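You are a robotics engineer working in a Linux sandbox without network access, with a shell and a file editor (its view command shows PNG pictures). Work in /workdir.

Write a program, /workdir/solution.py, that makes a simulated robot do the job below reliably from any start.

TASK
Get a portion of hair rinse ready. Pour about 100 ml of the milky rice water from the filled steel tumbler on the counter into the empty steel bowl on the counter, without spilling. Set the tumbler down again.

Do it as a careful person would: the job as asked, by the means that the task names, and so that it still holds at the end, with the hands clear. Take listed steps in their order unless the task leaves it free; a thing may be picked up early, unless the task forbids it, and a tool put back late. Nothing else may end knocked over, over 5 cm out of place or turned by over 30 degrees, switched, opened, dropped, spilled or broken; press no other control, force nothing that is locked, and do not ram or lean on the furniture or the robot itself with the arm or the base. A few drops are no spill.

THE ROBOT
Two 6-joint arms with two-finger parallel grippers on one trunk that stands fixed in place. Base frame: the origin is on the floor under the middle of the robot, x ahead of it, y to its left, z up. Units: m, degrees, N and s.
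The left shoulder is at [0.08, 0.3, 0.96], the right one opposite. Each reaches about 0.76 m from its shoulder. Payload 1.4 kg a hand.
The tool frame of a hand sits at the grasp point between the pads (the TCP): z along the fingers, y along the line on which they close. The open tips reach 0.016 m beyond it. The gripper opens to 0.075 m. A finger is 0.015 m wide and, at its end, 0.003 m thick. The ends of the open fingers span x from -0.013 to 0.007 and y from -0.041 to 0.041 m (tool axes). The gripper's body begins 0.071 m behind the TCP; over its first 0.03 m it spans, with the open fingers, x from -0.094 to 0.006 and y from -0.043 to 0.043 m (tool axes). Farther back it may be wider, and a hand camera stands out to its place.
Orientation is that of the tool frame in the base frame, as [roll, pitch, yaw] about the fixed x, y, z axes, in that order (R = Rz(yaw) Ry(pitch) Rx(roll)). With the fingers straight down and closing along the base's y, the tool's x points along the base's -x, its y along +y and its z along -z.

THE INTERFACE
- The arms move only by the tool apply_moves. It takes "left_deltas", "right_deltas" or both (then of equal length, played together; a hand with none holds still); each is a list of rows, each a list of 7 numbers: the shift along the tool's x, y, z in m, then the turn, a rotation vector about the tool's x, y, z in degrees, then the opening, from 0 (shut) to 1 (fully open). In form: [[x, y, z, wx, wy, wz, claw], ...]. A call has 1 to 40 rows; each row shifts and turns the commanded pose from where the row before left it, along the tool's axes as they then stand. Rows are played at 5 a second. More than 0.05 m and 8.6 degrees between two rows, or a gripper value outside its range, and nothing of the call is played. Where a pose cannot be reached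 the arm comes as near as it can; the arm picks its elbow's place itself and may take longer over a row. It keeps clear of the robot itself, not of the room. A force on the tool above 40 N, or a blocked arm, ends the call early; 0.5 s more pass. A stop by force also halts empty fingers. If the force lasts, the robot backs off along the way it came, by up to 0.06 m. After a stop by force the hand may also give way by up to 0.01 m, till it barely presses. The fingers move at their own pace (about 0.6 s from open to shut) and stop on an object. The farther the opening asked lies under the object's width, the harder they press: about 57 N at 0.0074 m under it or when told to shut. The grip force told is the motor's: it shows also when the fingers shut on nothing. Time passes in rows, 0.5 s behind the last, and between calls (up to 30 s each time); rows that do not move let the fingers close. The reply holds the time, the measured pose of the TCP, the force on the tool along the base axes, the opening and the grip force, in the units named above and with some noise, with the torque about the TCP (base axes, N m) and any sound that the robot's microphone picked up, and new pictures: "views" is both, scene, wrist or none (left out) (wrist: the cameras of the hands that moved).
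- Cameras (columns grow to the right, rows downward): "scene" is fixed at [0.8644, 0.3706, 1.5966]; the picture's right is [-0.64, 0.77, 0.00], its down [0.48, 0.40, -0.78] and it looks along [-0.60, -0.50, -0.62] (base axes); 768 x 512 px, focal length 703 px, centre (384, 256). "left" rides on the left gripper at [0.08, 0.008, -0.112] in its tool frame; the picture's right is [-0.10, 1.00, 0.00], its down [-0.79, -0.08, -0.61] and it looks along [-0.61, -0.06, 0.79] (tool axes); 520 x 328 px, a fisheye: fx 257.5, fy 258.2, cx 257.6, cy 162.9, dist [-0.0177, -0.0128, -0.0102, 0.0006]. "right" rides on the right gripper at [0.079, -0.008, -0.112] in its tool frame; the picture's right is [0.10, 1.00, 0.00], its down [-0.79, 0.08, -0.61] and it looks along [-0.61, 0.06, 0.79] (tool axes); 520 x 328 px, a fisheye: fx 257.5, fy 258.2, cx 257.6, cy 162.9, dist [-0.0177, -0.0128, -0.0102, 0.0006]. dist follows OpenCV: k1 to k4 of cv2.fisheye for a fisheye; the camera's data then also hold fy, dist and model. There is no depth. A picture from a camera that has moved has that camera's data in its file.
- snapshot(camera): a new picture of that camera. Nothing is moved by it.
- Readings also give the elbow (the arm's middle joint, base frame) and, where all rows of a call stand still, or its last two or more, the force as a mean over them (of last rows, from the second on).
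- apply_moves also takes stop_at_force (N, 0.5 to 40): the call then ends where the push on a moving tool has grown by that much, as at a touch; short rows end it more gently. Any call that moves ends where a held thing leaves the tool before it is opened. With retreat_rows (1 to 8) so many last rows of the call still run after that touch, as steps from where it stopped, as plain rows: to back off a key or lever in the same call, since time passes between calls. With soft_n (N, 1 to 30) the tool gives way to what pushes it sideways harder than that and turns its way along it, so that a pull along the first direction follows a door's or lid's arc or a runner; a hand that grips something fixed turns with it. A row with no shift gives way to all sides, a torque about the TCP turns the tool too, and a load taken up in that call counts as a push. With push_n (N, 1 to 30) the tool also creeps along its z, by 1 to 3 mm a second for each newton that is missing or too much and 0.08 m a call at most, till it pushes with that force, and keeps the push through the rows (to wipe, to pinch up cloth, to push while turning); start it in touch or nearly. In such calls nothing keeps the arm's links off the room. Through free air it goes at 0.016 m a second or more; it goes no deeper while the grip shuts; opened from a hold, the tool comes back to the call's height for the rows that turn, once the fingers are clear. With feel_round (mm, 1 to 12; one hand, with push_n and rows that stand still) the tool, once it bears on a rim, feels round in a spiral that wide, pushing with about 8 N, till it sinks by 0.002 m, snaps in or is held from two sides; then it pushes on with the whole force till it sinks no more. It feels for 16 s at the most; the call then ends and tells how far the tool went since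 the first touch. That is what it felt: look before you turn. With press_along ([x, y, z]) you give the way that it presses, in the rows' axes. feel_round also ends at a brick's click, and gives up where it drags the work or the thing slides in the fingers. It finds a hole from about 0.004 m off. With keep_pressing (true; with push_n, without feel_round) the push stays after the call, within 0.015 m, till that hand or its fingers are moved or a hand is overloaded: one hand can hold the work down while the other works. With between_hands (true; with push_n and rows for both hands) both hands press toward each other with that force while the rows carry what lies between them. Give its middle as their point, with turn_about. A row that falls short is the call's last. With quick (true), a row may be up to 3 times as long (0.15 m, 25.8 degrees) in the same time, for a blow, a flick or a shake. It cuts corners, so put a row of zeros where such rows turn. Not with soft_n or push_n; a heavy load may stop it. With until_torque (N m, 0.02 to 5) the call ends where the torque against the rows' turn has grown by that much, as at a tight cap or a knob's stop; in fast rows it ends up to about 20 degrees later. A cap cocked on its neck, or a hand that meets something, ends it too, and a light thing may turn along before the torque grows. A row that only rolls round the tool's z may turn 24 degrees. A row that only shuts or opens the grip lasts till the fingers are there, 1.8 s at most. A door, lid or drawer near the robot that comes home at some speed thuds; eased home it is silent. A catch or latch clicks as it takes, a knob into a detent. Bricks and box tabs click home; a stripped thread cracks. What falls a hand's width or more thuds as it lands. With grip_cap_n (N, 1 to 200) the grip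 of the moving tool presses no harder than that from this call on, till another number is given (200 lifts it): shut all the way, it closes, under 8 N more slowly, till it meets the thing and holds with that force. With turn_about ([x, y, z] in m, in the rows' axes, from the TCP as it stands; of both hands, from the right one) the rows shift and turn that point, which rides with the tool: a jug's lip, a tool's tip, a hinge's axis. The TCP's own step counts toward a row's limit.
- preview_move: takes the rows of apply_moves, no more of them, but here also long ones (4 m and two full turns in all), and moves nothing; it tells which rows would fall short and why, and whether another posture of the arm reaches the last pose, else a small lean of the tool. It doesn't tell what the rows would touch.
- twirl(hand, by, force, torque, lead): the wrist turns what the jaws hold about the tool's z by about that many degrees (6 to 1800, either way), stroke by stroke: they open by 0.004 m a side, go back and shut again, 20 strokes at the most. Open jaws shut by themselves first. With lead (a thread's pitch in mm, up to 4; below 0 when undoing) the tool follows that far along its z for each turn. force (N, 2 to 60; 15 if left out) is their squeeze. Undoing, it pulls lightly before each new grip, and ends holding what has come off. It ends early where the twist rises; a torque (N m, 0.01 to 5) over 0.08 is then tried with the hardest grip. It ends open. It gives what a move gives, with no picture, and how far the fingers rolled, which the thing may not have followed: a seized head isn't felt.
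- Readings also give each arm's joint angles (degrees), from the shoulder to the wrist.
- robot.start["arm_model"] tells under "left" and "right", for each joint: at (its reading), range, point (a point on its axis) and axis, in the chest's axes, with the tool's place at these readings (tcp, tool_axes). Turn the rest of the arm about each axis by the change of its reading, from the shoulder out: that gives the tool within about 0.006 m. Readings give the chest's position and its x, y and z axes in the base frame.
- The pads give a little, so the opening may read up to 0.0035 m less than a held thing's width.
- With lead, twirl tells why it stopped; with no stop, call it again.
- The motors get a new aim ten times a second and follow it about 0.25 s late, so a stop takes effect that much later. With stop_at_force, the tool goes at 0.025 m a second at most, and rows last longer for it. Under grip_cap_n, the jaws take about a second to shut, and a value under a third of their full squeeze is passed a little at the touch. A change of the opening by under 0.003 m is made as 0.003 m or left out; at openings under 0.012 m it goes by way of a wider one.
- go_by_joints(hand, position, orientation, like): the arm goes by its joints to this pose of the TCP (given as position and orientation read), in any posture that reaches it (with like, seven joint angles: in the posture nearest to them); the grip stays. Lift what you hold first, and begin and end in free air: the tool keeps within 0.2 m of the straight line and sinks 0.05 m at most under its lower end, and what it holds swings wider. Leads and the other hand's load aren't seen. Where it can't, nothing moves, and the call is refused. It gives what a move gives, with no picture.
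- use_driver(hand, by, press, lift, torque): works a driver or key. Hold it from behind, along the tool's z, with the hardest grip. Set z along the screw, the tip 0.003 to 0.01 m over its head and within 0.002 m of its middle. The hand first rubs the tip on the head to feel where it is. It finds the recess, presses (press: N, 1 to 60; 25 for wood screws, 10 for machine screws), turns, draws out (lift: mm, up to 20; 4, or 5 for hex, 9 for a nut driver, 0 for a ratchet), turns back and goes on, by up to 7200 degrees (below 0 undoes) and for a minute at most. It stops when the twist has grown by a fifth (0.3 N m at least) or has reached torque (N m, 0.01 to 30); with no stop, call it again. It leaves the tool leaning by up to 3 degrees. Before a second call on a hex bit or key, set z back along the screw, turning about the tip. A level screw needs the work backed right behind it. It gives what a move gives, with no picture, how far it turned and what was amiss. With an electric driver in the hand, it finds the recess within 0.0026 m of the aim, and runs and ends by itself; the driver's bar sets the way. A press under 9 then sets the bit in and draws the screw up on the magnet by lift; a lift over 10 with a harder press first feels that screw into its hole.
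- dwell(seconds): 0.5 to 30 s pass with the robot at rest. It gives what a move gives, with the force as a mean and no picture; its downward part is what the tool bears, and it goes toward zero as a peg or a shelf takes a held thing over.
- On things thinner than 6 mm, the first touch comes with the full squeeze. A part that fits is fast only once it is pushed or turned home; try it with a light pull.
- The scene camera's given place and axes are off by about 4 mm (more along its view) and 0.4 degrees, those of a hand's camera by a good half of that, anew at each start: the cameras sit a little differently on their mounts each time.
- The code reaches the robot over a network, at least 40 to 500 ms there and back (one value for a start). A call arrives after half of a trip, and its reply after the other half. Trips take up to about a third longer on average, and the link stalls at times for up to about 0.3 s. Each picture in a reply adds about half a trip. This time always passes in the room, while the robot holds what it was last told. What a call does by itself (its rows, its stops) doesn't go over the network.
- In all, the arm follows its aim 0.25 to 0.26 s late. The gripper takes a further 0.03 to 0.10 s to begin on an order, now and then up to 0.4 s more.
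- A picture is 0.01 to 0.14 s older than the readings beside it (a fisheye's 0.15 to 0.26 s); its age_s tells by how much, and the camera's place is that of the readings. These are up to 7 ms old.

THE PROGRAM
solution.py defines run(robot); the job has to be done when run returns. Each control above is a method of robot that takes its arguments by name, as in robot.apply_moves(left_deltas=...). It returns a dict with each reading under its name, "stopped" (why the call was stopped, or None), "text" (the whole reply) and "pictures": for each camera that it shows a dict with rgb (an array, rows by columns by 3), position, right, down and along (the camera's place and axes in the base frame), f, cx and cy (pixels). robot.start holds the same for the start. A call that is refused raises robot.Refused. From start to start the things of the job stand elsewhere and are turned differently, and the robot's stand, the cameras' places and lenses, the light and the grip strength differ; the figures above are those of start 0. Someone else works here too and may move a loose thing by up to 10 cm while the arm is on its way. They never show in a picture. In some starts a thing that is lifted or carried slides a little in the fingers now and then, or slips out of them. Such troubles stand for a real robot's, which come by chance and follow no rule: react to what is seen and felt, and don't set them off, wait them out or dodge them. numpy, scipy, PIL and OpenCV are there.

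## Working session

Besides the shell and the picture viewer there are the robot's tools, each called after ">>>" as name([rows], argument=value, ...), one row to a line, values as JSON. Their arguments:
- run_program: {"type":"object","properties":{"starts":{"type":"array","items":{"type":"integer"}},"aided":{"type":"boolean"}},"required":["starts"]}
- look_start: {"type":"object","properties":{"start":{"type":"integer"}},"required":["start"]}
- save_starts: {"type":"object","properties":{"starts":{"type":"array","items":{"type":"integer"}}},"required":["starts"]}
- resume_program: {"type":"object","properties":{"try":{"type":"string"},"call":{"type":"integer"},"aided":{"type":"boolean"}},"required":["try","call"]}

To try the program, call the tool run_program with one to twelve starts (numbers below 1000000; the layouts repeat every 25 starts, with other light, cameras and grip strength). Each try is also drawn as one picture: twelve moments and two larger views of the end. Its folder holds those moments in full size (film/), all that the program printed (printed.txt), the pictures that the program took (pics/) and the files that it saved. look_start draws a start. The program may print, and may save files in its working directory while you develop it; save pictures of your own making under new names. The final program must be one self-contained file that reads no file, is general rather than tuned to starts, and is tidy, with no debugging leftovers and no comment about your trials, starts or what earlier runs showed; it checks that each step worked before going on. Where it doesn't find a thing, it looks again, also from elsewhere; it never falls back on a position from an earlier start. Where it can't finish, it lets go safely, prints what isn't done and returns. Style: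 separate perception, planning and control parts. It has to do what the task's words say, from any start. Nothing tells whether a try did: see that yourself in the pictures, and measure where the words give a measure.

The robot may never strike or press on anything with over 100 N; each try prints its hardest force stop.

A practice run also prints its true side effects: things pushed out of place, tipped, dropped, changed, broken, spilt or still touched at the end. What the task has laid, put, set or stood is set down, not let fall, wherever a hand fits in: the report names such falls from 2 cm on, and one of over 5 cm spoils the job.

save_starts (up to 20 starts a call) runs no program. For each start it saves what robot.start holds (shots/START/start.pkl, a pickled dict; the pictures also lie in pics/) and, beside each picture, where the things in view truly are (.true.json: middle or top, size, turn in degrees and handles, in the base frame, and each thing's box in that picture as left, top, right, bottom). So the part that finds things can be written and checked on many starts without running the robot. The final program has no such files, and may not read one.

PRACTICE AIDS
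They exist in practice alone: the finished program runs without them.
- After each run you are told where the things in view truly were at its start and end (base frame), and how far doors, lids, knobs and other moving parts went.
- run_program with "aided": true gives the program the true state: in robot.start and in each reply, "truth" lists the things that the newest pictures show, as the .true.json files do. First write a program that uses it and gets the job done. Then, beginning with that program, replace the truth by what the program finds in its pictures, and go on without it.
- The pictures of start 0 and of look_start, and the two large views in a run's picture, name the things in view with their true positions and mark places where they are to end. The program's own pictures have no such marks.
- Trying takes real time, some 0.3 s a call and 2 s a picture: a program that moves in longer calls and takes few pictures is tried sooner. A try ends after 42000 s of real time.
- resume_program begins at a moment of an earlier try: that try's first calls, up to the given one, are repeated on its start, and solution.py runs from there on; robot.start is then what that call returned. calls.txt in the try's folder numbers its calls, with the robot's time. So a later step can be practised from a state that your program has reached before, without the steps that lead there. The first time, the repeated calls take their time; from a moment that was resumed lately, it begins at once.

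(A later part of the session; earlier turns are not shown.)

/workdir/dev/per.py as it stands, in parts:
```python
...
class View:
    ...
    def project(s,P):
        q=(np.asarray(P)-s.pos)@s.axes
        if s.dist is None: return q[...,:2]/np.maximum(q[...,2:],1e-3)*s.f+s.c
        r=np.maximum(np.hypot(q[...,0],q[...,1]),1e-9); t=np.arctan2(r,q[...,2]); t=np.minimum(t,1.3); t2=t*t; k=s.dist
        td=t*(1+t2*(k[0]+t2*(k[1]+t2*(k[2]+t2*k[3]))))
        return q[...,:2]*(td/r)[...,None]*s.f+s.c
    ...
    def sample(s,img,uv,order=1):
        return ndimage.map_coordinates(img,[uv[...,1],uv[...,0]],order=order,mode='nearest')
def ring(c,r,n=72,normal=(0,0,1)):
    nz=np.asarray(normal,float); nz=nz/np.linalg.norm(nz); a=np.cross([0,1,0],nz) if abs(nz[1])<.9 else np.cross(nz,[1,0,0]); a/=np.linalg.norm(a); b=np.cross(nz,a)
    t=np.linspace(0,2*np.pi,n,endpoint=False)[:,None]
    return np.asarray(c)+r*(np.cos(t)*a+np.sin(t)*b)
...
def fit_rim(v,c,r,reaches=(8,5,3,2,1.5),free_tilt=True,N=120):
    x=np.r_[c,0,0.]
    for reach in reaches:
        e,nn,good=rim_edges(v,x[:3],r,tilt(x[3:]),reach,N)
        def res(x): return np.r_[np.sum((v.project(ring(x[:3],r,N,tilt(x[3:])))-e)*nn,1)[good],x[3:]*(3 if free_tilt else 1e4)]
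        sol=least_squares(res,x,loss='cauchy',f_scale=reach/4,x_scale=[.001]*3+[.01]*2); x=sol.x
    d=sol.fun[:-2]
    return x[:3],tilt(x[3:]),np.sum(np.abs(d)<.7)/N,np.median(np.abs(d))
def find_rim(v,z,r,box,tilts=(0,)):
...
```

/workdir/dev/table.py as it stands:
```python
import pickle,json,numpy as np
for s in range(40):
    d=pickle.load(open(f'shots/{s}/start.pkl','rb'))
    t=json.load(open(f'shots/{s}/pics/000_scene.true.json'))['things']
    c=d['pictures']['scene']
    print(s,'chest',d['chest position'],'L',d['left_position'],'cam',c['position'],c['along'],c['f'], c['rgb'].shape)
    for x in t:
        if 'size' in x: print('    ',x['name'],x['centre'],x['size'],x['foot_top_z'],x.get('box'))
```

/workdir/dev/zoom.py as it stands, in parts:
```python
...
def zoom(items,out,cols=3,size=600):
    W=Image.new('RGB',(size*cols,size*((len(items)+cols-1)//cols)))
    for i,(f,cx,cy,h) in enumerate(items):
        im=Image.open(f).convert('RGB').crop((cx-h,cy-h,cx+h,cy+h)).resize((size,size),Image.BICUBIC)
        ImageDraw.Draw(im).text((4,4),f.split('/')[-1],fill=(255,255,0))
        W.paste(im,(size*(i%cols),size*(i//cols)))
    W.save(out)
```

```bash
cd /workdir; cat dev/explib.py dev/exp3.py; cat dev/sheet.py dev/zoom.py
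```

```text
import pickle
np.set_printoptions(precision=4,suppress=True,linewidth=200)
class Rig:
    def __init__(s,robot):
        s.r=robot; s.last=robot.start; s.n=0; s.log=[]
        s.cmd={k:s.pose(k) for k in('left','right')}
        s.grip={'left':1.,'right':1.}
        s.keep('start',robot.start)
    def pose(s,k): return np.array(s.last[k+'_position']),rpy(s.last[k+'_orientation'])
    def keep(s,tag,rep):
        s.last={**s.last,**rep}
        s.log.append((tag,dict(rep),{k:(v[0].copy(),v[1].copy()) for k,v in s.cmd.items()}))
    def save(s): pickle.dump(s.log,open('log.pkl','wb'))
    def rows(s,k,path):
        p,R=s.cmd[k]; out=[]
        for p2,R2 in path:
            out.append([*(R.T@(p2-p)),*Rot.from_matrix(R.T@R2).as_rotvec(degrees=True),s.grip[k]]); p,R=p2,R2
        s.cmd[k]=(p,R); return [[float(v) for v in r] for r in out]
    def line(s,k,p2,R2,step=.03,turn=6,n=None):
        p,R=s.cmd[k]; w=Rot.from_matrix(R.T@R2).as_rotvec()
        n=n or max(1,int(np.ceil(1.5*max(np.linalg.norm(p2-p)/step,np.degrees(np.linalg.norm(w))/turn))))
        u=np.arange(1,n+1)/n; u=u*u*(3-2*u)
        return [(p+(p2-p)*a,R@Rot.from_rotvec(w*a).as_matrix()) for a in u]
    def play(s,tag,k,path,views='none',**kw):
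        rows=s.rows(k,path)
        for i in range(0,len(rows),40):
            v=views if i+40>=len(rows) else 'none'
            if v!='none': kw['views']=v
            rep=s.r.apply_moves(**{k+'_deltas':rows[i:i+40]},**kw)
            s.keep(tag,rep)
        p,R=s.pose(k); pc,Rc=s.cmd[k]
        print(tag,k,'t',rep['time_s'],'err',(p-pc)*1000,Rot.from_matrix(R@Rc.T).as_rotvec(degrees=True).round(2),'F',rep[k+'_force'],'w',rep[k+'_width'],rep[k+'_grip_force'],'q',rep[k+'_joint angles'],rep['stopped'])
        return rep
    def go(s,tag,k,p,R,views='none',step=.03,turn=6,**kw):
        return s.play(tag,k,s.line(k,np.array(p,float),R,step,turn)+[(np.array(p,float),R)]*2,views,**kw)
    def snap(s,tag,cam):
        rep=s.r.snapshot(camera=cam); s.keep(tag,rep); return rep
def truth(rep,name): return [t for t in rep['truth'] if t['name']==name][0]
def ok(k,p,R):
    q,sl=ik(k,p,R); m=np.minimum(q-LO,HI-q).min()
    if m<2 or sl<0.002: print('UNREACHABLE',k,p,q,sl)
def joints(g,tag,k,p,R):
    ok(k,p,R); q,_=ik(k,p,R)
    rep=g.r.go_by_joints(hand=k,position=[float(v) for v in p],orientation=[float(v) for v in Rot.from_matrix(R).as_euler('xyz',degrees=True)],like=[float(v) for v in np.insert(q,2,0)])
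    g.cmd[k]=(np.array(p,float),R); g.keep(tag,rep); pm,Rm=g.pose(k)
    print(tag,k,'t',rep['time_s'],'err',(pm-p)*1000,Rot.from_matrix(Rm@R.T).as_rotvec(degrees=True).round(2),'q',rep[k+'_joint angles'],q.round(1))
CAM=np.array([.08,0,-.112])
def cam_at(c,R): return np.array(c)-R@CAM,R
def hd(a): return rot([0,0,1],a)[:,0]
UP=np.array([0,0,1.])
def margin(k,p,R):
    q,sl=ik(k,p,R); return np.minimum(np.minimum(q-LO,HI-q).min(-1)/1000*1.5,sl)
def look_pose(k,target,dist=.2,emax=55):
    base=np.array([.06,-.3 if k=='right' else .3]); h=np.degrees(np.arctan2(*(target[:2]-base)[::-1])); best=None
    for e in range(20,emax+1,5):
        for D in (dist,dist+.03,dist+.06,dist+.1):
            for off in (8,14,20):
                c=target+D*(-hd(h)*np.cos(np.radians(e))+UP*np.sin(np.radians(e))); p,R=cam_at(c,hand(h,e+37.7-off))
                if margin(k,p,R)>.012 and p[2]>1.012:
                    sc=e-D*150
                    if best is None or sc>best[0]: best=(sc,p,R)
    return best[1:]
def locate(rep,k,c,z,r):
    v=View(rep['pictures'][k])
    cand=find_rim(v,z,r,(c[0]-.04,c[0]+.04,c[1]-.04,c[1]+.04),(-6,-3,0,3,6))
    c2,n,sup,med=fit_rim(v,cand[0][1],r); Q=Rot.align_vectors([UP],[n])[0]; tcp=np.array(rep[k+'_position'])
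    est=tcp+Q.apply(c2-tcp); print('  locate',(est-np.r_[c[:2],z])*1000,Q.as_rotvec(degrees=True),sup,med)
    return est,Q.as_matrix()
def run(robot):
    g=Rig(robot)
    T=np.array(truth(robot.start,'steel tumbler')['centre']); B=np.array(truth(robot.start,'steel bowl')['centre'])
    beta,a,dip,speed=PARAMS[round(T[0]*1000)]; print('params',beta,a,dip,speed)
    k,o='right','left'
    def go(tag,k,p,R,views='none',**kw):
        if margin(k,p,R)<.002: raise RuntimeError(tag)
        return g.go(tag,k,p,R,views,**kw)
    def bias(): return g.pose(k)[0]-g.cmd[k][0], g.pose(k)[1]@g.cmd[k][1].T
    try:
        for s in('right','left'):
            p,R=g.cmd[s]; g.go('up',s,[p[0]-.01,p[1],.99],R) if p[2]<.99 else 0
            joints(g,'ready',s,np.array([.34,p[1],1.1]),hand(0,60))
        h=np.degrees(np.arctan2(T[1]+.3,T[0]-.06)); d=hd(h)
        locate(go('lookB',o,*look_pose(o,np.r_[B[:2],.933],.2),'wrist'),o,B,.933,.0678)
        hb=np.degrees(np.arctan2(B[1]-.3,B[0]-.06))
        go('obs',o,*cam_at(np.r_[B[:2],1.07]-.29*hd(hb),hand(hb,50)))
        Bc,_=locate(go('lookB',k,*look_pose(k,np.r_[B[:2],.933],.26,40),'wrist'),k,B,.933,.0678)
        Tc,Q=locate(go('lookT',k,*look_pose(k,np.r_[T[:2],.975],.18),'wrist'),k,T,.975,.036)
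        Tc,Q=locate(go('look2',k,*cam_at(Tc+[0,0,.065]-.19*d,hand(h,40)),'wrist'),k,T,.975,.036)
        Rg=Q.T@hand(h,28); G=Tc-[0,0,.045]-.004*d
        go('pre1',k,G-.075*d+[0,0,.06],Rg)
        go('pre2',k,G-.06*d+[0,0,.005],Rg,'wrist')
        e,E=bias(); go('in',k,G-e,E.T@Rg,'wrist',step=.015)
        print('in err',(g.pose(k)[0]-G)*1000)
        pg,Rgm=g.pose(k); Rt=Q@Rgm; top=Rt.T@(Tc-pg); up=Rt.T@UP; fw=Rt.T@d
        g.grip[k]=0.; g.play('close',k,[g.cmd[k]]*6,'wrist'); top[1]=0
        G0,R0c=g.cmd[k]
        go('lift',k,G0+[0,0,.1],R0c,'wrist',step=.015)
        def pp(th,hp,beta):
            dv=hd(hp+beta); R=rot(np.cross(UP,dv),th)@rot(UP,hp-h)@Rt; l=rot(up,beta)@fw
            lip=np.r_[Bc[:2],Bc[2]+max(.095*np.cos(np.radians(th+5))+.012-dip*min(1,th/40),.028)]+a*dv
            return lip-R@(top+.035*l),Q.T@R
        hp=max(range(-20,100,5),key=lambda hp:min(margin(k,*pp(th,hp,beta)) for th in(0,25,45,60,75))-abs(hp-45)*1e-4)
        print('hp',hp,[margin(k,*pp(th,hp,beta)).round(3) for th in(0,25,45,60,75)])
        def comp(P,e,E): return P[0]-e,E.T@P[1]
        p,R=pp(0,hp,beta); go('over',k,p+[0,0,.025],R,step=.02)
        e,E=bias(); go('t25',k,*comp(pp(25,hp,beta),e,E),'wrist',turn=4)
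        e,E=bias(); last=25
        for th,views in ((52,'both'),(60,'both'),(67,'wrist'),(55,'wrist'),(50,'both')):
            n=max(3,int(abs(th-last)/speed*5)); path=[comp(pp(x,hp,beta),e,E) for x in np.linspace(last,th,n+1)[1:]]
            g.play(f'tilt{th}',k,path+[path[-1]]*(0 if th in(52,60) else 12),views); last=th
            print('   read tilt',np.degrees(np.arccos((Q@g.pose(k)[1]@up)[2])),'pos err',(g.pose(k)[0]-pp(th,hp,beta)[0])*1000)
            g.snap(f'tilt{th}L',o)
        g.play('back',k,[comp(pp(x,hp,beta),e,E) for x in np.linspace(last,0,15)[1:]])
        go('home',k,G0+[0,0,.09],R0c,step=.02)
        for dz in(.025,.015,.008,0,-.006,-.012): go('down',k,G0+[0,0,dz],R0c,step=.012); print('   above grasp',(g.pose(k)[0]-pg)*1000)
        go('down',k,G0,R0c,'wrist')
        g.grip[k]=1.; g.play('open',k,[g.cmd[k]]*6,'wrist')
        go('out',k,G0-.07*d+[0,0,.01],R0c,step=.015)
        go('out2',k,G0-.07*d+[0,0,.12],R0c)
        go('lookT2',k,*look_pose(k,np.r_[T[:2],.975],.15,80),'wrist')
        go('away',k,np.array([.34,-.3,1.1]),hand(0,60))
        go('lookB2',o,*look_pose(o,np.r_[B[:2],.933],.22),'both')
    finally: g.save()
PARAMS={466:(60,.02,0,10),461:(45,.02,.02,10),424:(60,.0,.0,20),484:(30,.02,.02,10)}
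import sys,glob
from PIL import Image, ImageDraw
def sheet(files,out,cols=3,size=None):
    ims=[Image.open(f).convert('RGB') for f in files]
    size=size or (624,416)
    W=Image.new('RGB',(size[0]*cols,size[1]*((len(ims)+cols-1)//cols)))
    for i,(f,im) in enumerate(zip(files,ims)):
        s=min(size[0]/im.width,size[1]/im.height); im=im.resize((int(im.width*s),int(im.height*s)),Image.LANCZOS)
        ImageDraw.Draw(im).text((4,4),f.split('/')[-1],fill=(255,255,0))
        W.paste(im,(size[0]*(i%cols),size[1]*(i//cols)))
    W.save(out)
if __name__=='__main__': sheet(sys.argv[2:],sys.argv[1])
import sys
from PIL import Image, ImageDraw
def zoom(items,out,cols=3,size=600):
    W=Image.new('RGB',(size*cols,size*((len(items)+cols-1)//cols)))
    for i,(f,cx,cy,h) in enumerate(items):
        im=Image.open(f).convert('RGB').crop((cx-h,cy-h,cx+h,cy+h)).resize((size,size),Image.BICUBIC)
        ImageDraw.Draw(im).text((4,4),f.split('/')[-1],fill=(255,255,0))
        W.paste(im,(size*(i%cols),size*(i//cols)))
    W.save(out)
```

```bash
cd /workdir; ls runs/005_start20/pics runs/005_start3/pics runs/005_start0/pics; cat runs/005_start20/printed.txt | cut -c1-220; python3 dev/table.py 2>/dev/null | head -30
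```

```text
runs/005_start0/pics:
000_left.json
000_left.png
000_right.json
000_right.png
000_scene.json
000_scene.png
006_left.json
006_left.png
009_right.json
009_right.png
011_right.json
011_right.png
012_right.json
012_right.png
015_right.json
015_right.png
016_right.json
016_right.png
018_right.json
018_right.png
019_right.json
019_right.png
022_right.json
022_right.png
024_right.json
024_right.png
024_scene.json
024_scene.png
025_left.json
025_left.png
026_right.json
026_right.png
026_scene.json
026_scene.png
027_left.json
027_left.png
028_right.json
028_right.png
029_left.json
029_left.png
030_right.json
030_right.png
032_left.json
032_left.png
033_right.json
033_right.png
033_scene.json
033_scene.png
034_left.json
034_left.png
045_right.json
045_right.png
046_right.json
046_right.png
050_right.json
050_right.png
053_left.json
053_left.png
053_scene.json
053_scene.png

runs/005_start20/pics:
000_left.json
000_left.png
000_right.json
000_right.png
000_scene.json
000_scene.png
006_left.json
006_left.png
009_right.json
009_right.png
010_right.json
010_right.png
012_right.json
012_right.png
014_right.json
014_right.png
016_right.json
016_right.png
017_right.json
017_right.png
018_right.json
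018_right.png
021_right.json
021_right.png
023_right.json
023_right.png
023_scene.json
023_scene.png
024_left.json
024_left.png
025_right.json
025_right.png
025_scene.json
025_scene.png
026_left.json
026_left.png
027_right.json
027_right.png
028_left.json
028_left.png
029_right.json
029_right.png
031_left.json
031_left.png
032_right.json
032_right.png
032_scene.json
032_scene.png
033_left.json
033_left.png
044_right.json
044_right.png
045_right.json
045_right.png
049_right.json
049_right.png
052_left.json
052_left.png
052_scene.json
052_scene.png

runs/005_start3/pics:
000_left.json
000_left.png
000_right.json
000_right.png
000_scene.json
000_scene.png
006_left.json
006_left.png
009_right.json
009_right.png
011_right.json
011_right.png
012_right.json
012_right.png
015_right.json
015_right.png
016_right.json
016_right.png
018_right.json
018_right.png
019_right.json
019_right.png
022_right.json
022_right.png
024_right.json
024_right.png
024_scene.json
024_scene.png
025_left.json
025_left.png
026_right.json
026_right.png
026_scene.json
026_scene.png
027_left.json
027_left.png
028_right.json
028_right.png
029_left.json
029_left.png
030_right.json
030_right.png
032_left.json
032_left.png
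033_right.json
033_right.png
033_scene.json
033_scene.png
034_left.json
034_left.png
045_right.json
045_right.png
047_right.json
047_right.png
051_right.json
051_right.png
054_left.json
054_left.png
054_scene.json
054_scene.png
params 45 0.02 0.02 10
up right t 2.2 err [-0.5  0.  -3.2] [-0.   0.8 -0. ] F [-0.2, -0.1, -2.1] w 0.075 0.1 q [-0.1, 2.1, 0.0, 101.2, 78.3, 90.3, -0.3] None
ready right t 3.1 err [-0.3 -0.1 -0.2] [-0.09 -0.2  -0.05] q [-0.3, -10.9, 0.0, 88.7, 72.0, 90.0, -0.3] [ -0.4 -10.6  88.4  72.2  89.8  -0.3]
up left t 5.2 err [-1.5  0.1 -2.9] [ 0.01  0.8  -0.  ] F [0.0, -0.9, -1.8] w 0.075 0.1 q [0.3, 2.0, 0.0, 101.1, 77.7, 90.4, -0.2] None
ready left t 6.1 err [ 0.2 -0.5 -0.2] [-0.  -0.1 -0.2] q [0.1, -10.8, 0.0, 88.6, 72.1, 90.0, -0.1] [  0.  -10.6  88.4  72.2  90.    0. ]
lookB left t 9.5 err [-0.4191  3.4263  1.7128] [-0.04 -0.31  0.59] F [-5.0, 2.7, -3.3] w 0.075 0.0 q [24.0, 29.2, 0.0, 59.1, 74.1, 90.1, 0.2] None
  locate [-3.5797  2.4395 -1.2781] [ 2.1773 -1.3935  0.    ] 0.8166666666666667 0.09727314097988947
obs left t 12.2 err [ 1.9764 -0.1328  0.374 ] [-0.02  0.34 -0.07] F [2.1, 0.1, 1.7] w 0.075 0.1 q [24.0, -25.3, 0.0, 117.5, 48.0, 89.6, -0.2] None
lookB right t 17.1 err [ 0.071  -3.6457  2.9964] [ 0.35 -0.21 -0.7 ] F [-1.8, -3.3, -0.6] w 0.075 0.1 q [47.0, 37.6, 0.0, 40.8, 68.9, 90.2, 0.4] None
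  locate [ 5.6468 -3.9422 -6.7806] [ 1.4533 -1.7749  0.    ] 0.9916666666666667 0.11983744320250286
lookT right t 20.4 err [ 1.9532  0.2759 -4.421 ] [-0.11  0.5  -0.02] F [1.5, 1.7, 0.6] w 0.075 0.0 q [23.4, 30.7, 0.0, 52.7, 74.7, 89.9, 0.0] None
  locate [ 5.3872 -4.1758 -7.5777] [ 0.8962 -1.7782  0.    ] 1.0 0.10220403170053052
look2 right t 22.8 err [-0.3689 -0.3147 -2.4137] [-0.16  0.69 -0.2 ] F [3.5, 1.9, 2.4] w 0.075 0.0 q [22.3, -8.3, 0.0, 114.7, 24.3, 89.2, -0.6] None
  locate [  8.7092  -1.0451 -11.2208] [ 1.2241 -1.5822  0.    ] 0.9666666666666667 0.18108651922630453
pre1 right t 24.5 err [ 1.0623  0.5915 -0.3792] [-0.19  0.41 -0.13] F [3.0, 0.2, 1.4] w 0.075 0.0 q [22.7, -17.5, 0.0, 138.3, -0.5, 89.7, -0.7] None
pre2 right t 26.0 err [1.6019 0.9207 4.2208] [ 0.09 -0.22 -0.23] F [-0.1, -0.2, 2.4] w 0.075 0.0 q [22.8, -8.1, 0.0, 144.5, -16.7, 89.8, -0.6] None
in right t 28.2 err [-5.1378 -1.742  -1.8584] [-0.04  0.55 -0.22] F [-3.3, 0.6, 0.4] w 0.075 0.1 q [22.8, 5.7, 0.0, 134.4, -19.3, 89.5, -0.6] None
in err [-6.7397 -2.6627 -6.0792]
close right t 30.2 err [-4.1378 -1.442  -1.3584] [-0.04  0.55 -0.22] F [-3.8, -0.8, 0.5] w 0.0614 59.6 q [22.7, 5.8, 0.0, 134.1, -19.2, 89.5, -0.7] None
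lift right t 33.4 err [ -8.1378  -2.342  -22.9584] [-1.47  3.85  0.06] F [-0.3, -0.1, -4.4] w 0.0614 60.2 q [22.8, -1.8, 0.0, 119.5, 6.6, 89.4, -0.8] None
hp 85 [np.float64(0.063), np.float64(0.044), np.float64(0.041), np.float64(0.042), np.float64(0.037)]
over right t 37.8 err [ -2.3485  -6.6813 -11.4784] [-1.96  1.86 -0.97] F [-4.6, -2.8, -3.2] w 0.0614 59.8 q [34.4, 36.8, 0.0, 66.5, 32.1, 48.4, -30.0] None
t25 right t 40.8 err [ -4.5932  -6.3004 -10.7798] [-1.42  2.19 -0.75] F [-1.0, -0.5, -1.9] w 0.0614 60.0 q [39.4, 37.9, 0.0, 62.1, 40.5, 67.8, -46.7] None
tilt52 right t 43.9 err [-5.9321 -4.2593 -8.8475] [-0.7   2.51 -0.25] F [-3.8, -5.7, -4.1] w 0.0614 59.7 q [46.9, 40.1, 0.0, 59.7, 43.9, 92.9, -58.4] None
   read tilt 51.25141084721044 pos err [-1.3389  2.0411  1.9323]
tilt60 right t 45.4 err [-4.8089 -4.002  -6.3053] [-0.6   2.15 -0.28] F [-1.6, -2.9, -1.0] w 0.0614 59.8 q [49.3, 40.8, 0.0, 59.9, 43.2, 100.8, -61.5] None
   read tilt 59.41082612372822 pos err [-0.2157  2.2984  4.4745]
tilt67 right t 49.1 err [-4.589  -3.8559 -9.6717] [-0.65  2.17 -0.08] F [-4.4, -6.6, -2.7] w 0.0613 59.4 q [51.3, 41.8, 0.0, 59.8, 42.9, 107.3, -64.2] None
   read tilt 66.43843429806697 pos err [0.0042 2.4445 1.1082]
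tilt55 right t 53.4 err [ -4.0958   2.5782 -15.3905] [-1.33  1.26  0.73] F [2.3, 5.1, -0.2] w 0.0613 58.9 q [48.4, 41.3, 0.0, 60.1, 42.0, 96.6, -60.7] None
   read tilt 55.568044009223506 pos err [ 0.4974  8.8786 -4.6107]
tilt50 right t 57.1 err [ -3.9578   0.9713 -15.97  ] [-1.5   1.55  0.61] F [4.1, 4.3, -1.2] w 0.0613 59.1 q [46.7, 40.8, 0.0, 60.0, 42.5, 91.7, -58.7] None
   read tilt 50.501952254937116 pos err [ 0.6354  7.2717 -5.1902]
back right t 60.6 err [ -2.6418  -1.3817 -16.3582] [-2.05  1.59 -0.23] F [5.9, 3.9, 0.0] w 0.0613 58.8 q [35.1, 38.2, 0.0, 69.6, 25.5, 48.0, -31.1] None
home right t 65.1 err [ -3.6378   1.358  -10.7584] [-0.95  1.89  0.65] F [2.6, 3.7, -0.7] w 0.0613 59.4 q [23.0, -1.6, 0.0, 120.2, 3.7, 89.2, -1.2] None
down right t 67.9 err [-6.6378  0.758  -5.5584] [-0.78  1.53  0.65] F [0.0, 0.2, 1.5] w 0.0613 59.2 q [23.1, 2.9, 0.0, 130.7, -11.8, 89.3, -1.2] None
   above grasp [-1.5  2.5 21.3]
down right t 69.3 err [-6.3378 -0.342  -4.4584] [-0.78  1.53  0.45] F [0.4, 0.2, 0.7] w 0.0613 59.2 q [23.0, 4.0, 0.0, 131.9, -14.0, 89.3, -1.2] None
   above grasp [-1.2  1.4 12.4]
down right t 70.4 err [-7.1378 -0.642  -5.2584] [-0.82  1.62  0.45] F [0.5, 0.0, 0.6] w 0.0613 58.8 q [23.0, 4.9, 0.0, 132.9, -15.9, 89.3, -1.1] None
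   above grasp [-2.   1.1  4.6]
down right t 71.8 err [-4.3378  0.158  -0.8584] [-0.44  0.8   0.45] F [-0.6, 1.2, 1.6] w 0.0613 59.1 q [22.9, 5.9, 0.0, 133.6, -18.4, 89.3, -1.1] None
   above grasp [0.8 1.9 1. ]
down right t 72.9 err [-1.7378  1.458   4.5416] [-0.07 -0.12  0.36] F [0.3, 0.4, 2.5] w 0.0613 59.5 q [22.9, 6.5, 0.0, 134.0, -20.4, 89.3, -1.1] None
   above grasp [3.4 3.2 0.4]
down right t 74.1 err [ 2.2622  3.358  10.0416] [ 0.48 -1.3   0.36] F [0.5, 0.5, 3.9] w 0.0613 59.0 q [23.0, 7.3, 0.0, 134.3, -22.8, 89.3, -1.0] None
   above grasp [ 7.4  5.1 -0.1]
down right t 75.2 err [-0.6378  2.258  -1.5584] [ 0.23 -0.65  0.35] F [0.1, 1.0, -2.6] w 0.0613 58.7 q [23.0, 6.7, 0.0, 134.3, -21.4, 89.3, -1.0] None
open right t 77.2 err [-2.0378  1.458  -3.3584] [-0.07 -0.12  0.26] F [-0.3, -0.1, -2.0] w 0.075 0.1 q [23.0, 6.7, 0.0, 134.3, -20.9, 89.5, -1.0] None
out right t 79.8 err [2.5774 2.822  2.0416] [ 0.14 -0.69  0.28] F [3.7, 1.4, -0.1] w 0.075 0.1 q [22.9, -10.3, 0.0, 146.8, -17.0, 89.4, -1.1] None
out2 right t 82.0 err [-1.2226 -0.078  -6.4584] [-0.32  0.31  0.08] F [-0.7, 0.3, -2.7] w 0.075 0.1 q [22.6, -19.6, 0.0, 128.0, 12.1, 89.4, -1.1] None
lookT2 right t 85.0 err [-0.9369 -2.      2.5603] [ 0.2  -0.24  0.08] F [-1.9, -0.9, -0.8] w 0.075 0.0 q [23.2, 32.9, 0.0, 53.3, 71.2, 89.8, -0.2] None
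away right t 88.6 err [ 1.   1.4 -0.3] [ 0.09 -0.2  -0.15] F [1.3, 0.3, 2.7] w 0.075 0.1 q [0.3, -10.7, 0.0, 88.6, 71.9, 90.1, 0.4] None
lookB2 left t 91.1 err [-1.0685  0.9954  1.3298] [-0.12 -0.49  0.09] F [-5.6, 1.6, -3.2] w 0.075 0.1 q [24.4, 27.0, 0.0, 58.6, 76.6, 90.1, 0.1] None
0 chest [-0.0, -0.0, 0.9601] L [0.3079, 0.3025, 0.885] cam [0.8644 0.3706 1.5966] [-0.6034 -0.4988 -0.6222] 703.4 (512, 768, 3)
     steel tumbler [0.466, -0.148, 0.928] [0.069, 0.067, 0.095] [0.88, 0.975] [242, 309, 299, 393]
     steel bowl [0.431, 0.015, 0.906] [0.132, 0.132, 0.053] [0.88, 0.933] [332, 357, 444, 461]
1 chest [0.0003, -0.0, 0.9599] L [0.3029, 0.3001, 0.8934] cam [0.9659 0.3764 1.4986] [-0.7735 -0.2962 -0.5603] 703.4 (512, 768, 3)
     steel tumbler [0.439, 0.068, 0.928] [0.069, 0.067, 0.095] [0.88, 0.975] [262, 325, 326, 421]
     steel bowl [0.454, 0.221, 0.906] [0.132, 0.132, 0.053] [0.88, 0.933] [354, 374, 482, 491]
2 chest [-0.0001, -0.0001, 0.9599] L [0.3977, 0.3008, 0.8866] cam [ 0.8217 -0.5267  1.6469] [-0.3886  0.6023 -0.6973] 630.1 (512, 768, 3)
     steel tumbler [0.617, -0.159, 0.928] [0.069, 0.067, 0.095] [0.88, 0.975] [375, 382, 434, 463]
     steel bowl [0.597, 0.171, 0.906] [0.132, 0.132, 0.053] [0.88, 0.933] [458, 237, 543, 312]
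3 chest [0.0001, 0.0, 0.9599] L [0.2991, 0.2462, 0.8843] cam [ 0.6517 -0.9201  1.8202] [-0.2827  0.7288 -0.6236] 703.4 (512, 768, 3)
     steel tumbler [0.424, -0.187, 0.928] [0.069, 0.067, 0.095] [0.88, 0.975] [401, 355, 446, 421]
     steel bowl [0.418, 0.097, 0.906] [0.132, 0.132, 0.053] [0.88, 0.933] [432, 261, 503, 321]
     teaspoon [0.68, -0.525, 0.887] [0.14, 0.029, 0.014] [0.88, 0.894] None
     strainer [0.703, -0.422, 0.9] [0.218, 0.082, 0.04] [0.88, 0.92] None
4 chest [-0.0, -0.0, 0.96] L [0.3974, 0.3028, 0.8864] cam [ 0.1895 -0.4627  1.7012] [ 0.271   0.5546 -0.7868] 512.7 (512, 768, 3)
     steel tumbler [0.523, -0.151, 0.928] [0.069, 0.067, 0.095] [0.88, 0.975] [460, 301, 504, 355]
     steel bowl [0.527, 0.176, 0.906] [0.132, 0.132, 0.053] [0.88, 0.933] [359, 183, 426, 242]
     strainer [0.803, -0.422, 0.9] [0.218, 0.082, 0.04] [0.88, 0.92] [675, 362, 765, 448]
5 chest [0.0001, -0.0001, 0.9598] L [0.2995, 0.2444, 0.8845] cam [ 0.8447 -0.4957  1.5343] [-0.5566  0.5501 -0.6226] 682.6 (512, 768, 3)
     steel tumbler [0.444, -0.19, 0.928] [0.069, 0.067, 0.095] [0.88, 0.975] [286, 342, 352, 438]
     steel bowl [0.564, -0.008, 0.906] [0.132, 0.132, 0.053] [0.88, 0.933] [447, 324, 564, 429]
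6 chest [0.0001, -0.0, 0.96] L [0.3968, 0.2998, 0.8857] cam [-0.0802  0.6018  1.9028] [ 0.4446 -0.4862 -0.7523] 703.4 (512, 768, 3)
     steel tumbler [0.594, -0.1, 0.928] [0.069, 0.067, 0.095] [0.88, 0.975] [360, 173, 398, 230]
     steel bowl [0.604, 0.122, 0.906] [0.132, 0.132, 0.053] [0.88, 0.933] [253, 237, 329, 299]
7 chest [-0.0001, -0.0001, 0.96] L [0.3931, 0.3005, 0.8886] cam [0.157  0.4484 1.6905] [ 0.328  -0.5012 -0.8008] 586.3 (512, 768, 3)
     steel tumbler [0.518, -0.184, 0.928] [0.069, 0.067, 0.095] [0.88, 0.975] [389, 154, 431, 215]
     steel bowl [0.571, 0.171, 0.906] [0.132, 0.132, 0.053] [0.88, 0.933] [211, 277, 302, 349]
8 chest [-0.0001, -0.0001, 0.9599] L [0.3966, 0.2995, 0.8853] cam [ 0.2237 -0.8139  1.8859] [ 0.2141  0.6444 -0.7341] 703.4 (512, 768, 3)
     steel tumbler [0.575, -0.099, 0.928] [0.069, 0.067, 0.095] [0.88, 0.975] [421, 263, 463, 323]
     steel bowl [0.595, 0.049, 0.906] [0.132, 0.132, 0.053] [0.88, 0.933] [386, 210, 457, 273]
```

View /workdir/runs/005_start20/film.png

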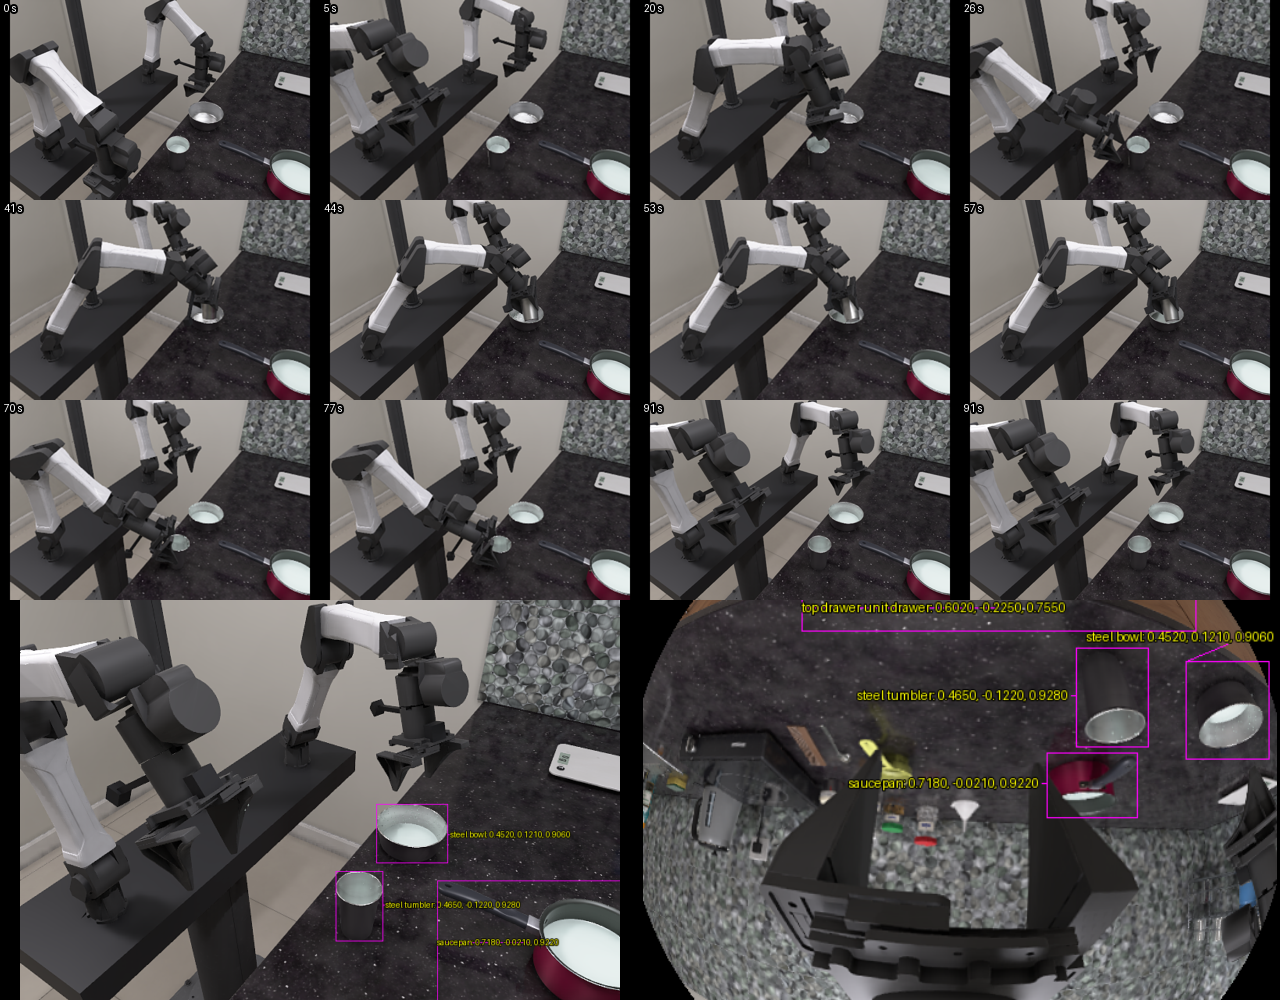

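```bash
cd /workdir; P=runs/005_start20/pics; python3 dev/sheet.py dev/v.png $P/010_right.png $P/012_right.png $P/014_right.png $P/017_right.png $P/021_right.png $P/025_right.png $P/026_left.png $P/032_right.png $P/033_left.png
```

```text
(no output)
```

View /workdir/dev/v.png

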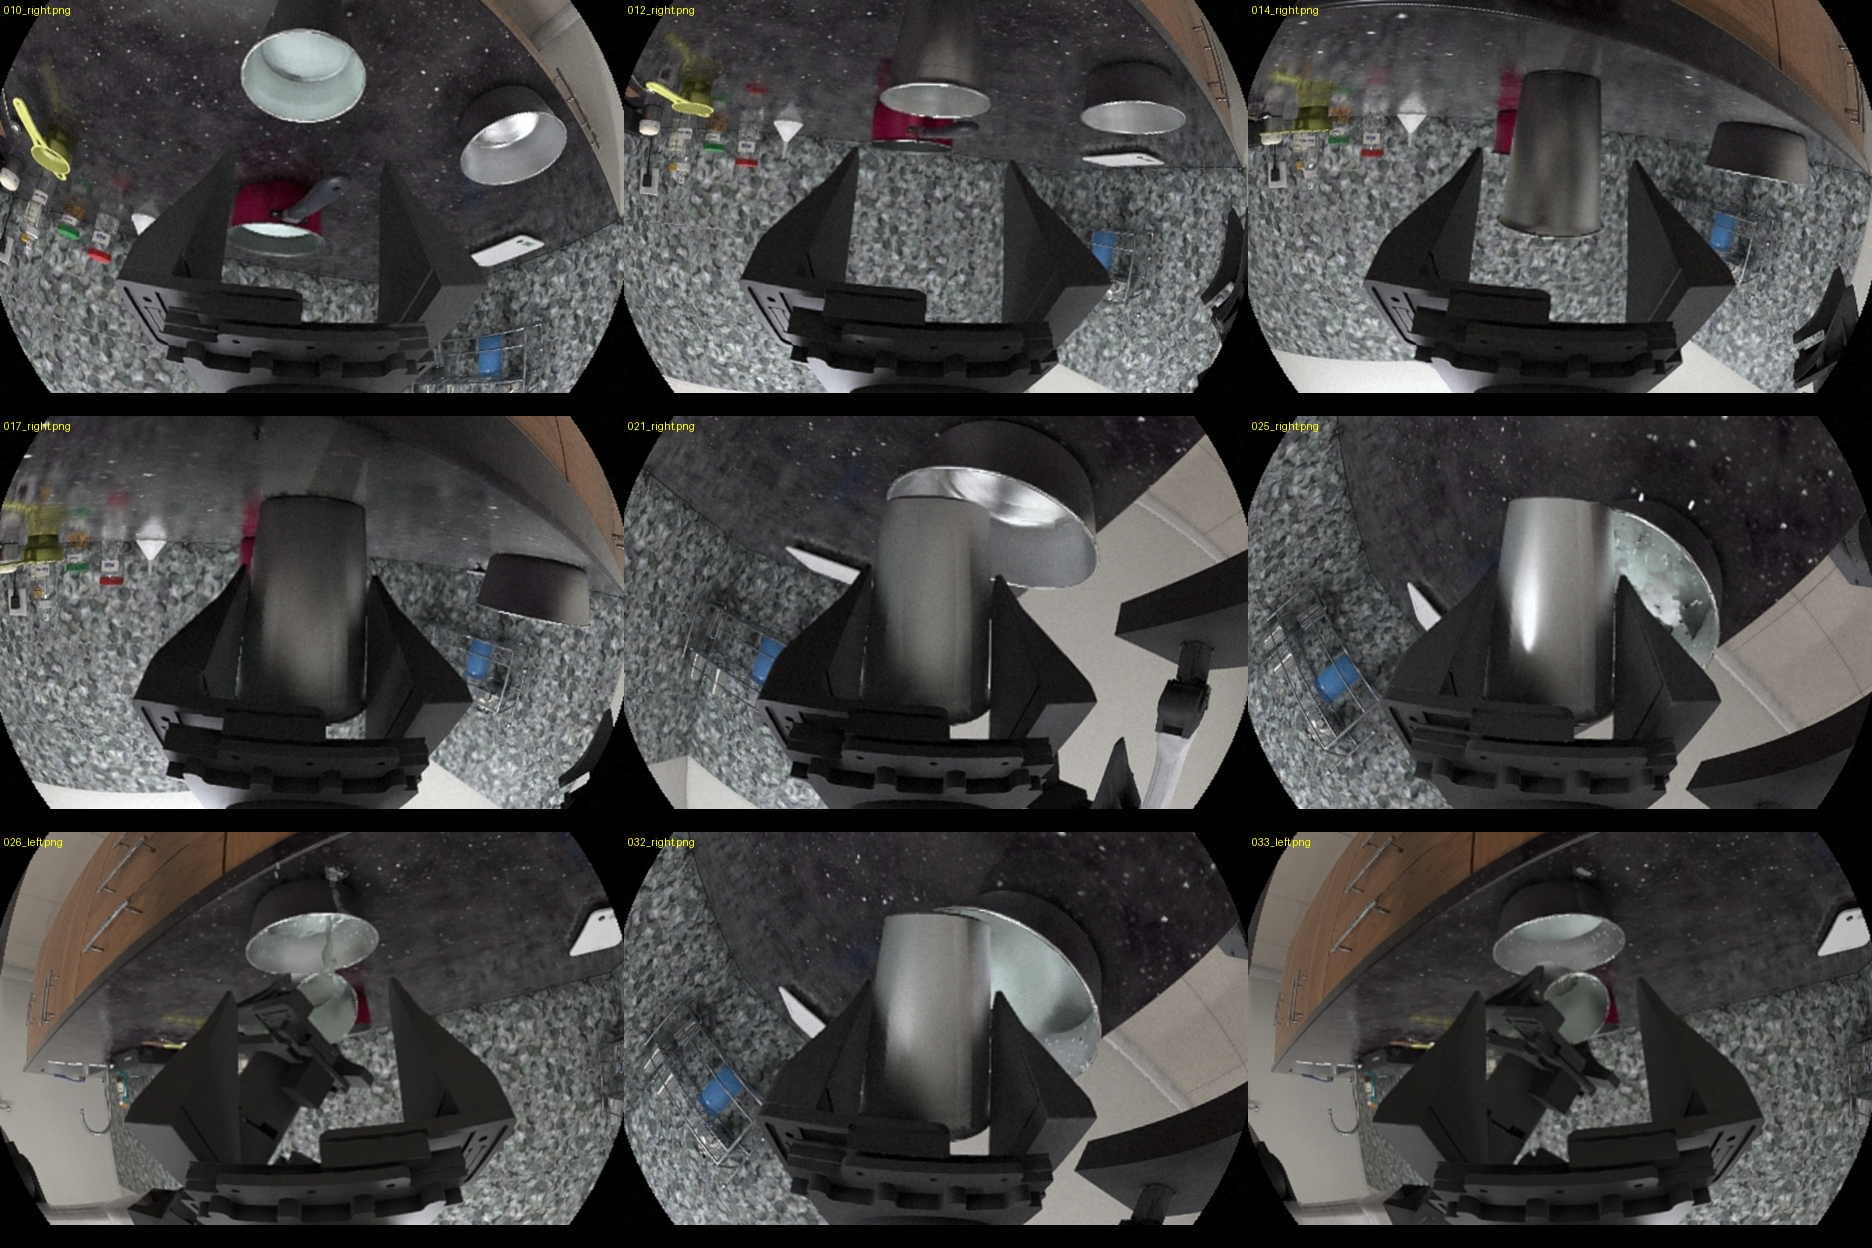

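```bash
cd /workdir; python3 - <<'E'
import sys; sys.path.insert(0,'dev')
from zoom import zoom
P='runs/005_start20/pics/'; Q='runs/005_start3/pics/'
zoom([(P+'024_left.png',262,100,85),(P+'026_left.png',262,100,85),(P+'028_left.png',262,100,85),(Q+'025_left.png',262,100,85),(Q+'027_left.png',262,100,85),(Q+'029_left.png',262,100,85)],'dev/v.png',size=520)
E
```

```text
(no output)
```

View /workdir/dev/v.png

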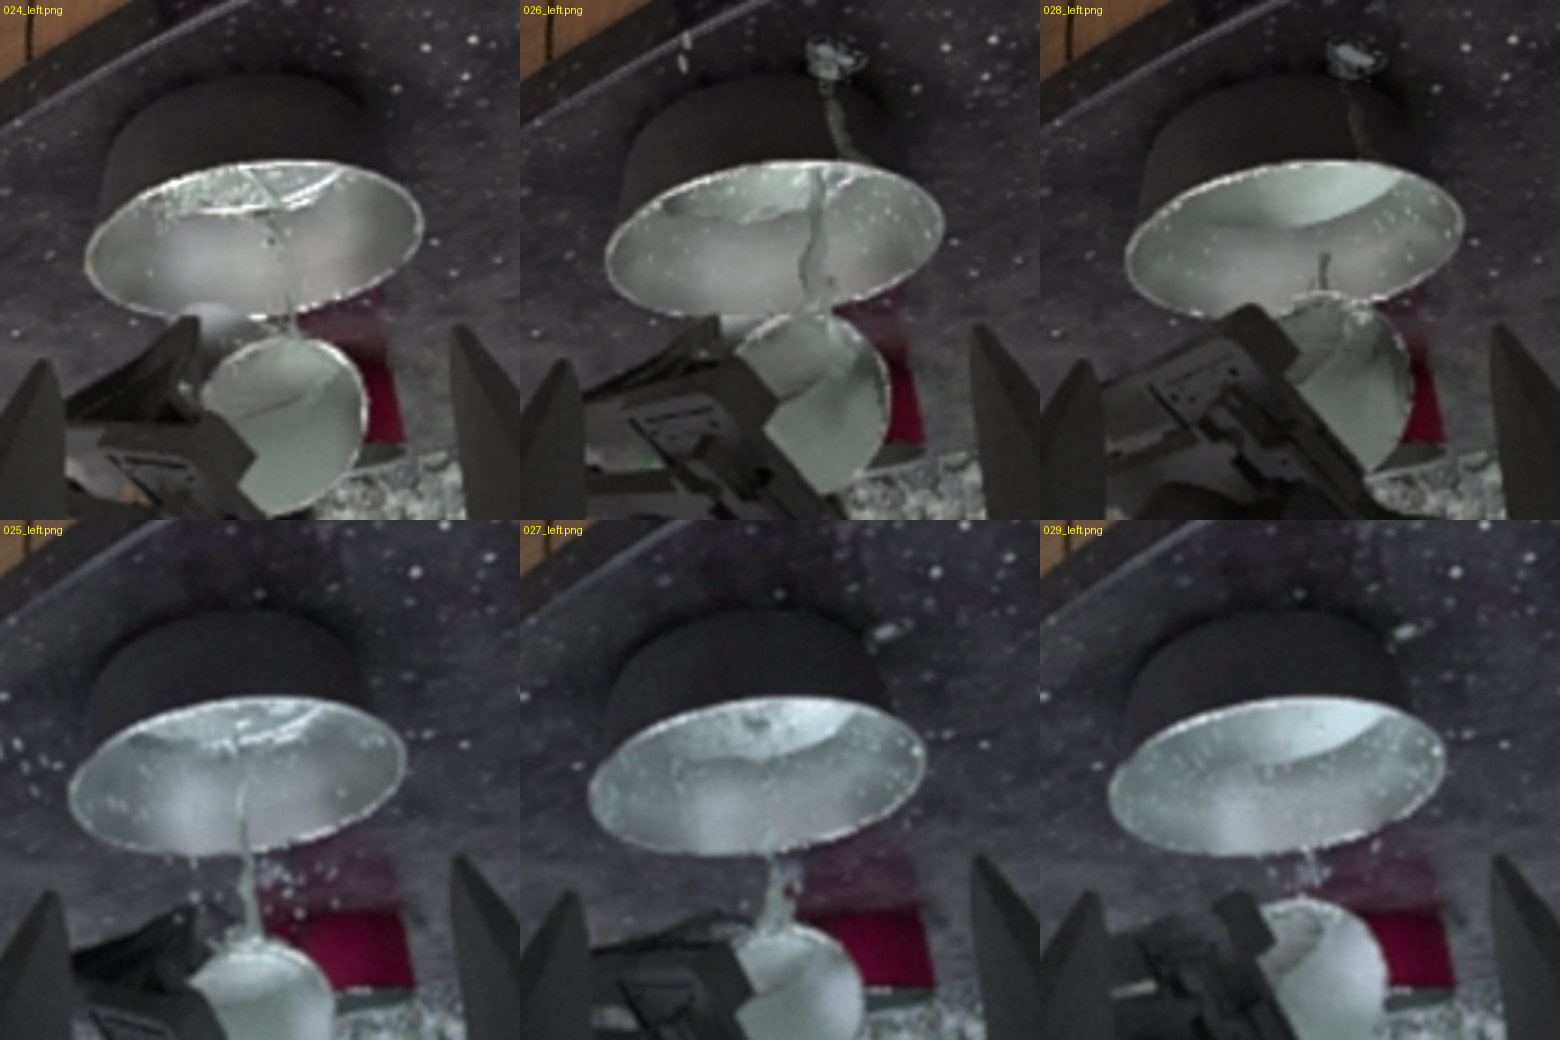

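```bash
cd /workdir; cat > dev/t_unwrap.py <<'E'
import sys,pickle,numpy as np,cv2
sys.path.insert(0,'dev')
from per import *
np.set_printoptions(precision=4,suppress=True,linewidth=200)
def truth(rep,name): return [t for t in rep['truth'] if t['name']==name][0]
def unwrap(v,c,n,prof,ds,N=240):
    P=np.stack([ring(c-n*d,prof(d),N,n) for d in ds])
    to=v.pos-P; t=((c-P)@n)/(to@n); X=P+to*t[...,None]
    vis=np.linalg.norm(X-c,axis=-1)<prof(0)-.001
    uv=v.project(P); I=np.stack([v.sample(v.rgb[...,k].astype(float),uv) for k in range(3)],-1)
    I[~vis]=0
    k=np.argmax(vis.sum(0)*1.0+1e-3*np.linalg.norm(P[0]-v.pos,axis=1)*1000)
    return np.roll(I,N//2-k,1)
if __name__=='__main__':
    rows=[]
    for run in ('005_start0','005_start20','005_start3'):
        log=pickle.load(open(f'runs/{run}/log.pkl','rb')); ims=[]
        for tag,cam,name in (('lookT','right','T'),('lookT2','right','T'),('lookB','left','B'),('lookB2','left','B'),('tilt50L','left','B'),('tilt50','right','B')):
            rep=[r for t,r,_ in log if t==tag and cam in r.get('pictures',{})][-1]
            v=View(rep['pictures'][cam]); nm,z,r={'T':('steel tumbler',.975,.036),'B':('steel bowl',.933,.0678)}[name]
            c=truth(rep,nm)['centre']
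            cand=find_rim(v,z,r,(c[0]-.04,c[0]+.04,c[1]-.04,c[1]+.04),(-6,-3,0,3,6))
            c2,n,sup,med=fit_rim(v,cand[0][1],r); print(run,tag,c2,n,round(sup,2),round(med,2),'elev',np.degrees(np.arcsin((v.pos-c2)@n/np.linalg.norm(v.pos-c2))).round(1),np.linalg.norm(v.pos-c2).round(3))
            prof=(lambda d:.0247+.094*(.095-d)) if name=='T' else (lambda d:.064-.014*d/.052)
            ims.append(unwrap(v,c2,n,prof,np.arange(0,.1,.00025),300))
        rows.append(np.hstack(ims))
    im=np.vstack(rows).astype(np.uint8)
    for k in range(0,im.shape[0],40): im[k,::300]=255; im[k,1::300]=255; im[k,2::300]=255
    cv2.imwrite('dev/v.png',im[...,::-1])
E
python3 dev/t_unwrap.py
```

```text
005_start0 lookT [ 0.4707 -0.1452  0.9794] [-0.0533  0.0102  0.9985] 0.86 0.17 elev 50.2 0.181
005_start0 lookT2 [ 0.4728 -0.1429  0.9787] [-0.0474  0.0152  0.9988] 0.69 0.21 elev 48.5 0.154
005_start0 lookB [ 0.4272 -0.002   0.9398] [-0.0064  0.1105  0.9939] 0.97 0.09 elev 51.2 0.204
005_start0 lookB2 [ 0.4992 -0.0544  0.945 ] [-0.0125  0.1088  0.994 ] 0.93 0.19 elev 38.1 0.287
005_start0 tilt50L [ 0.4954 -0.0571  0.9587] [-0.0124  0.124   0.9922] 0.92 0.18 elev 21.4 0.401
005_start0 tilt50 [ 0.4999 -0.0145  0.9109] [0.1537 0.0567 0.9865] 0.57 0.44 elev 28.3 0.221
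005_start20 lookT [ 0.4643 -0.1312  0.9675] [0.031  0.0156 0.9994] 1.0 0.1 elev 49.4 0.181
005_start20 lookT2 [ 0.4682 -0.1253  0.9683] [0.0337 0.0141 0.9993] 0.96 0.13 elev 47.8 0.161
005_start20 lookB [0.4454 0.1223 0.9319] [0.0243 0.038  0.999 ] 0.82 0.1 elev 55.7 0.2
005_start20 lookB2 [0.4467 0.1223 0.9315] [0.0243 0.0378 0.999 ] 0.87 0.1 elev 55.3 0.22
005_start20 tilt50L [0.4466 0.1232 0.9284] [0.0276 0.0518 0.9983] 0.86 0.16 elev 26.5 0.317
005_start20 tilt50 [0.4622 0.109  0.943 ] [-0.0158 -0.1493  0.9887] 0.38 0.34 elev 42.5 0.169
005_start3 lookT [ 0.4266 -0.1872  0.9713] [-0.004  -0.0062  1.    ] 1.0 0.14 elev 55.3 0.179
005_start3 lookT2 [ 0.4293 -0.1841  0.9707] [-0.0089 -0.003   1.    ] 0.98 0.13 elev 54.0 0.158
005_start3 lookB [0.4149 0.094  0.9332] [0.028  0.0576 0.9979] 0.83 0.1 elev 55.4 0.201
005_start3 lookB2 [0.4151 0.0952 0.9327] [0.0284 0.0575 0.9979] 0.87 0.11 elev 55.2 0.219
005_start3 tilt50L [0.4122 0.092  0.9327] [0.0236 0.0542 0.9983] 0.97 0.2 elev 26.4 0.317
005_start3 tilt50 [0.4196 0.1078 0.9175] [0.0854 0.0362 0.9957] 0.43 0.38 elev 31.2 0.218
```

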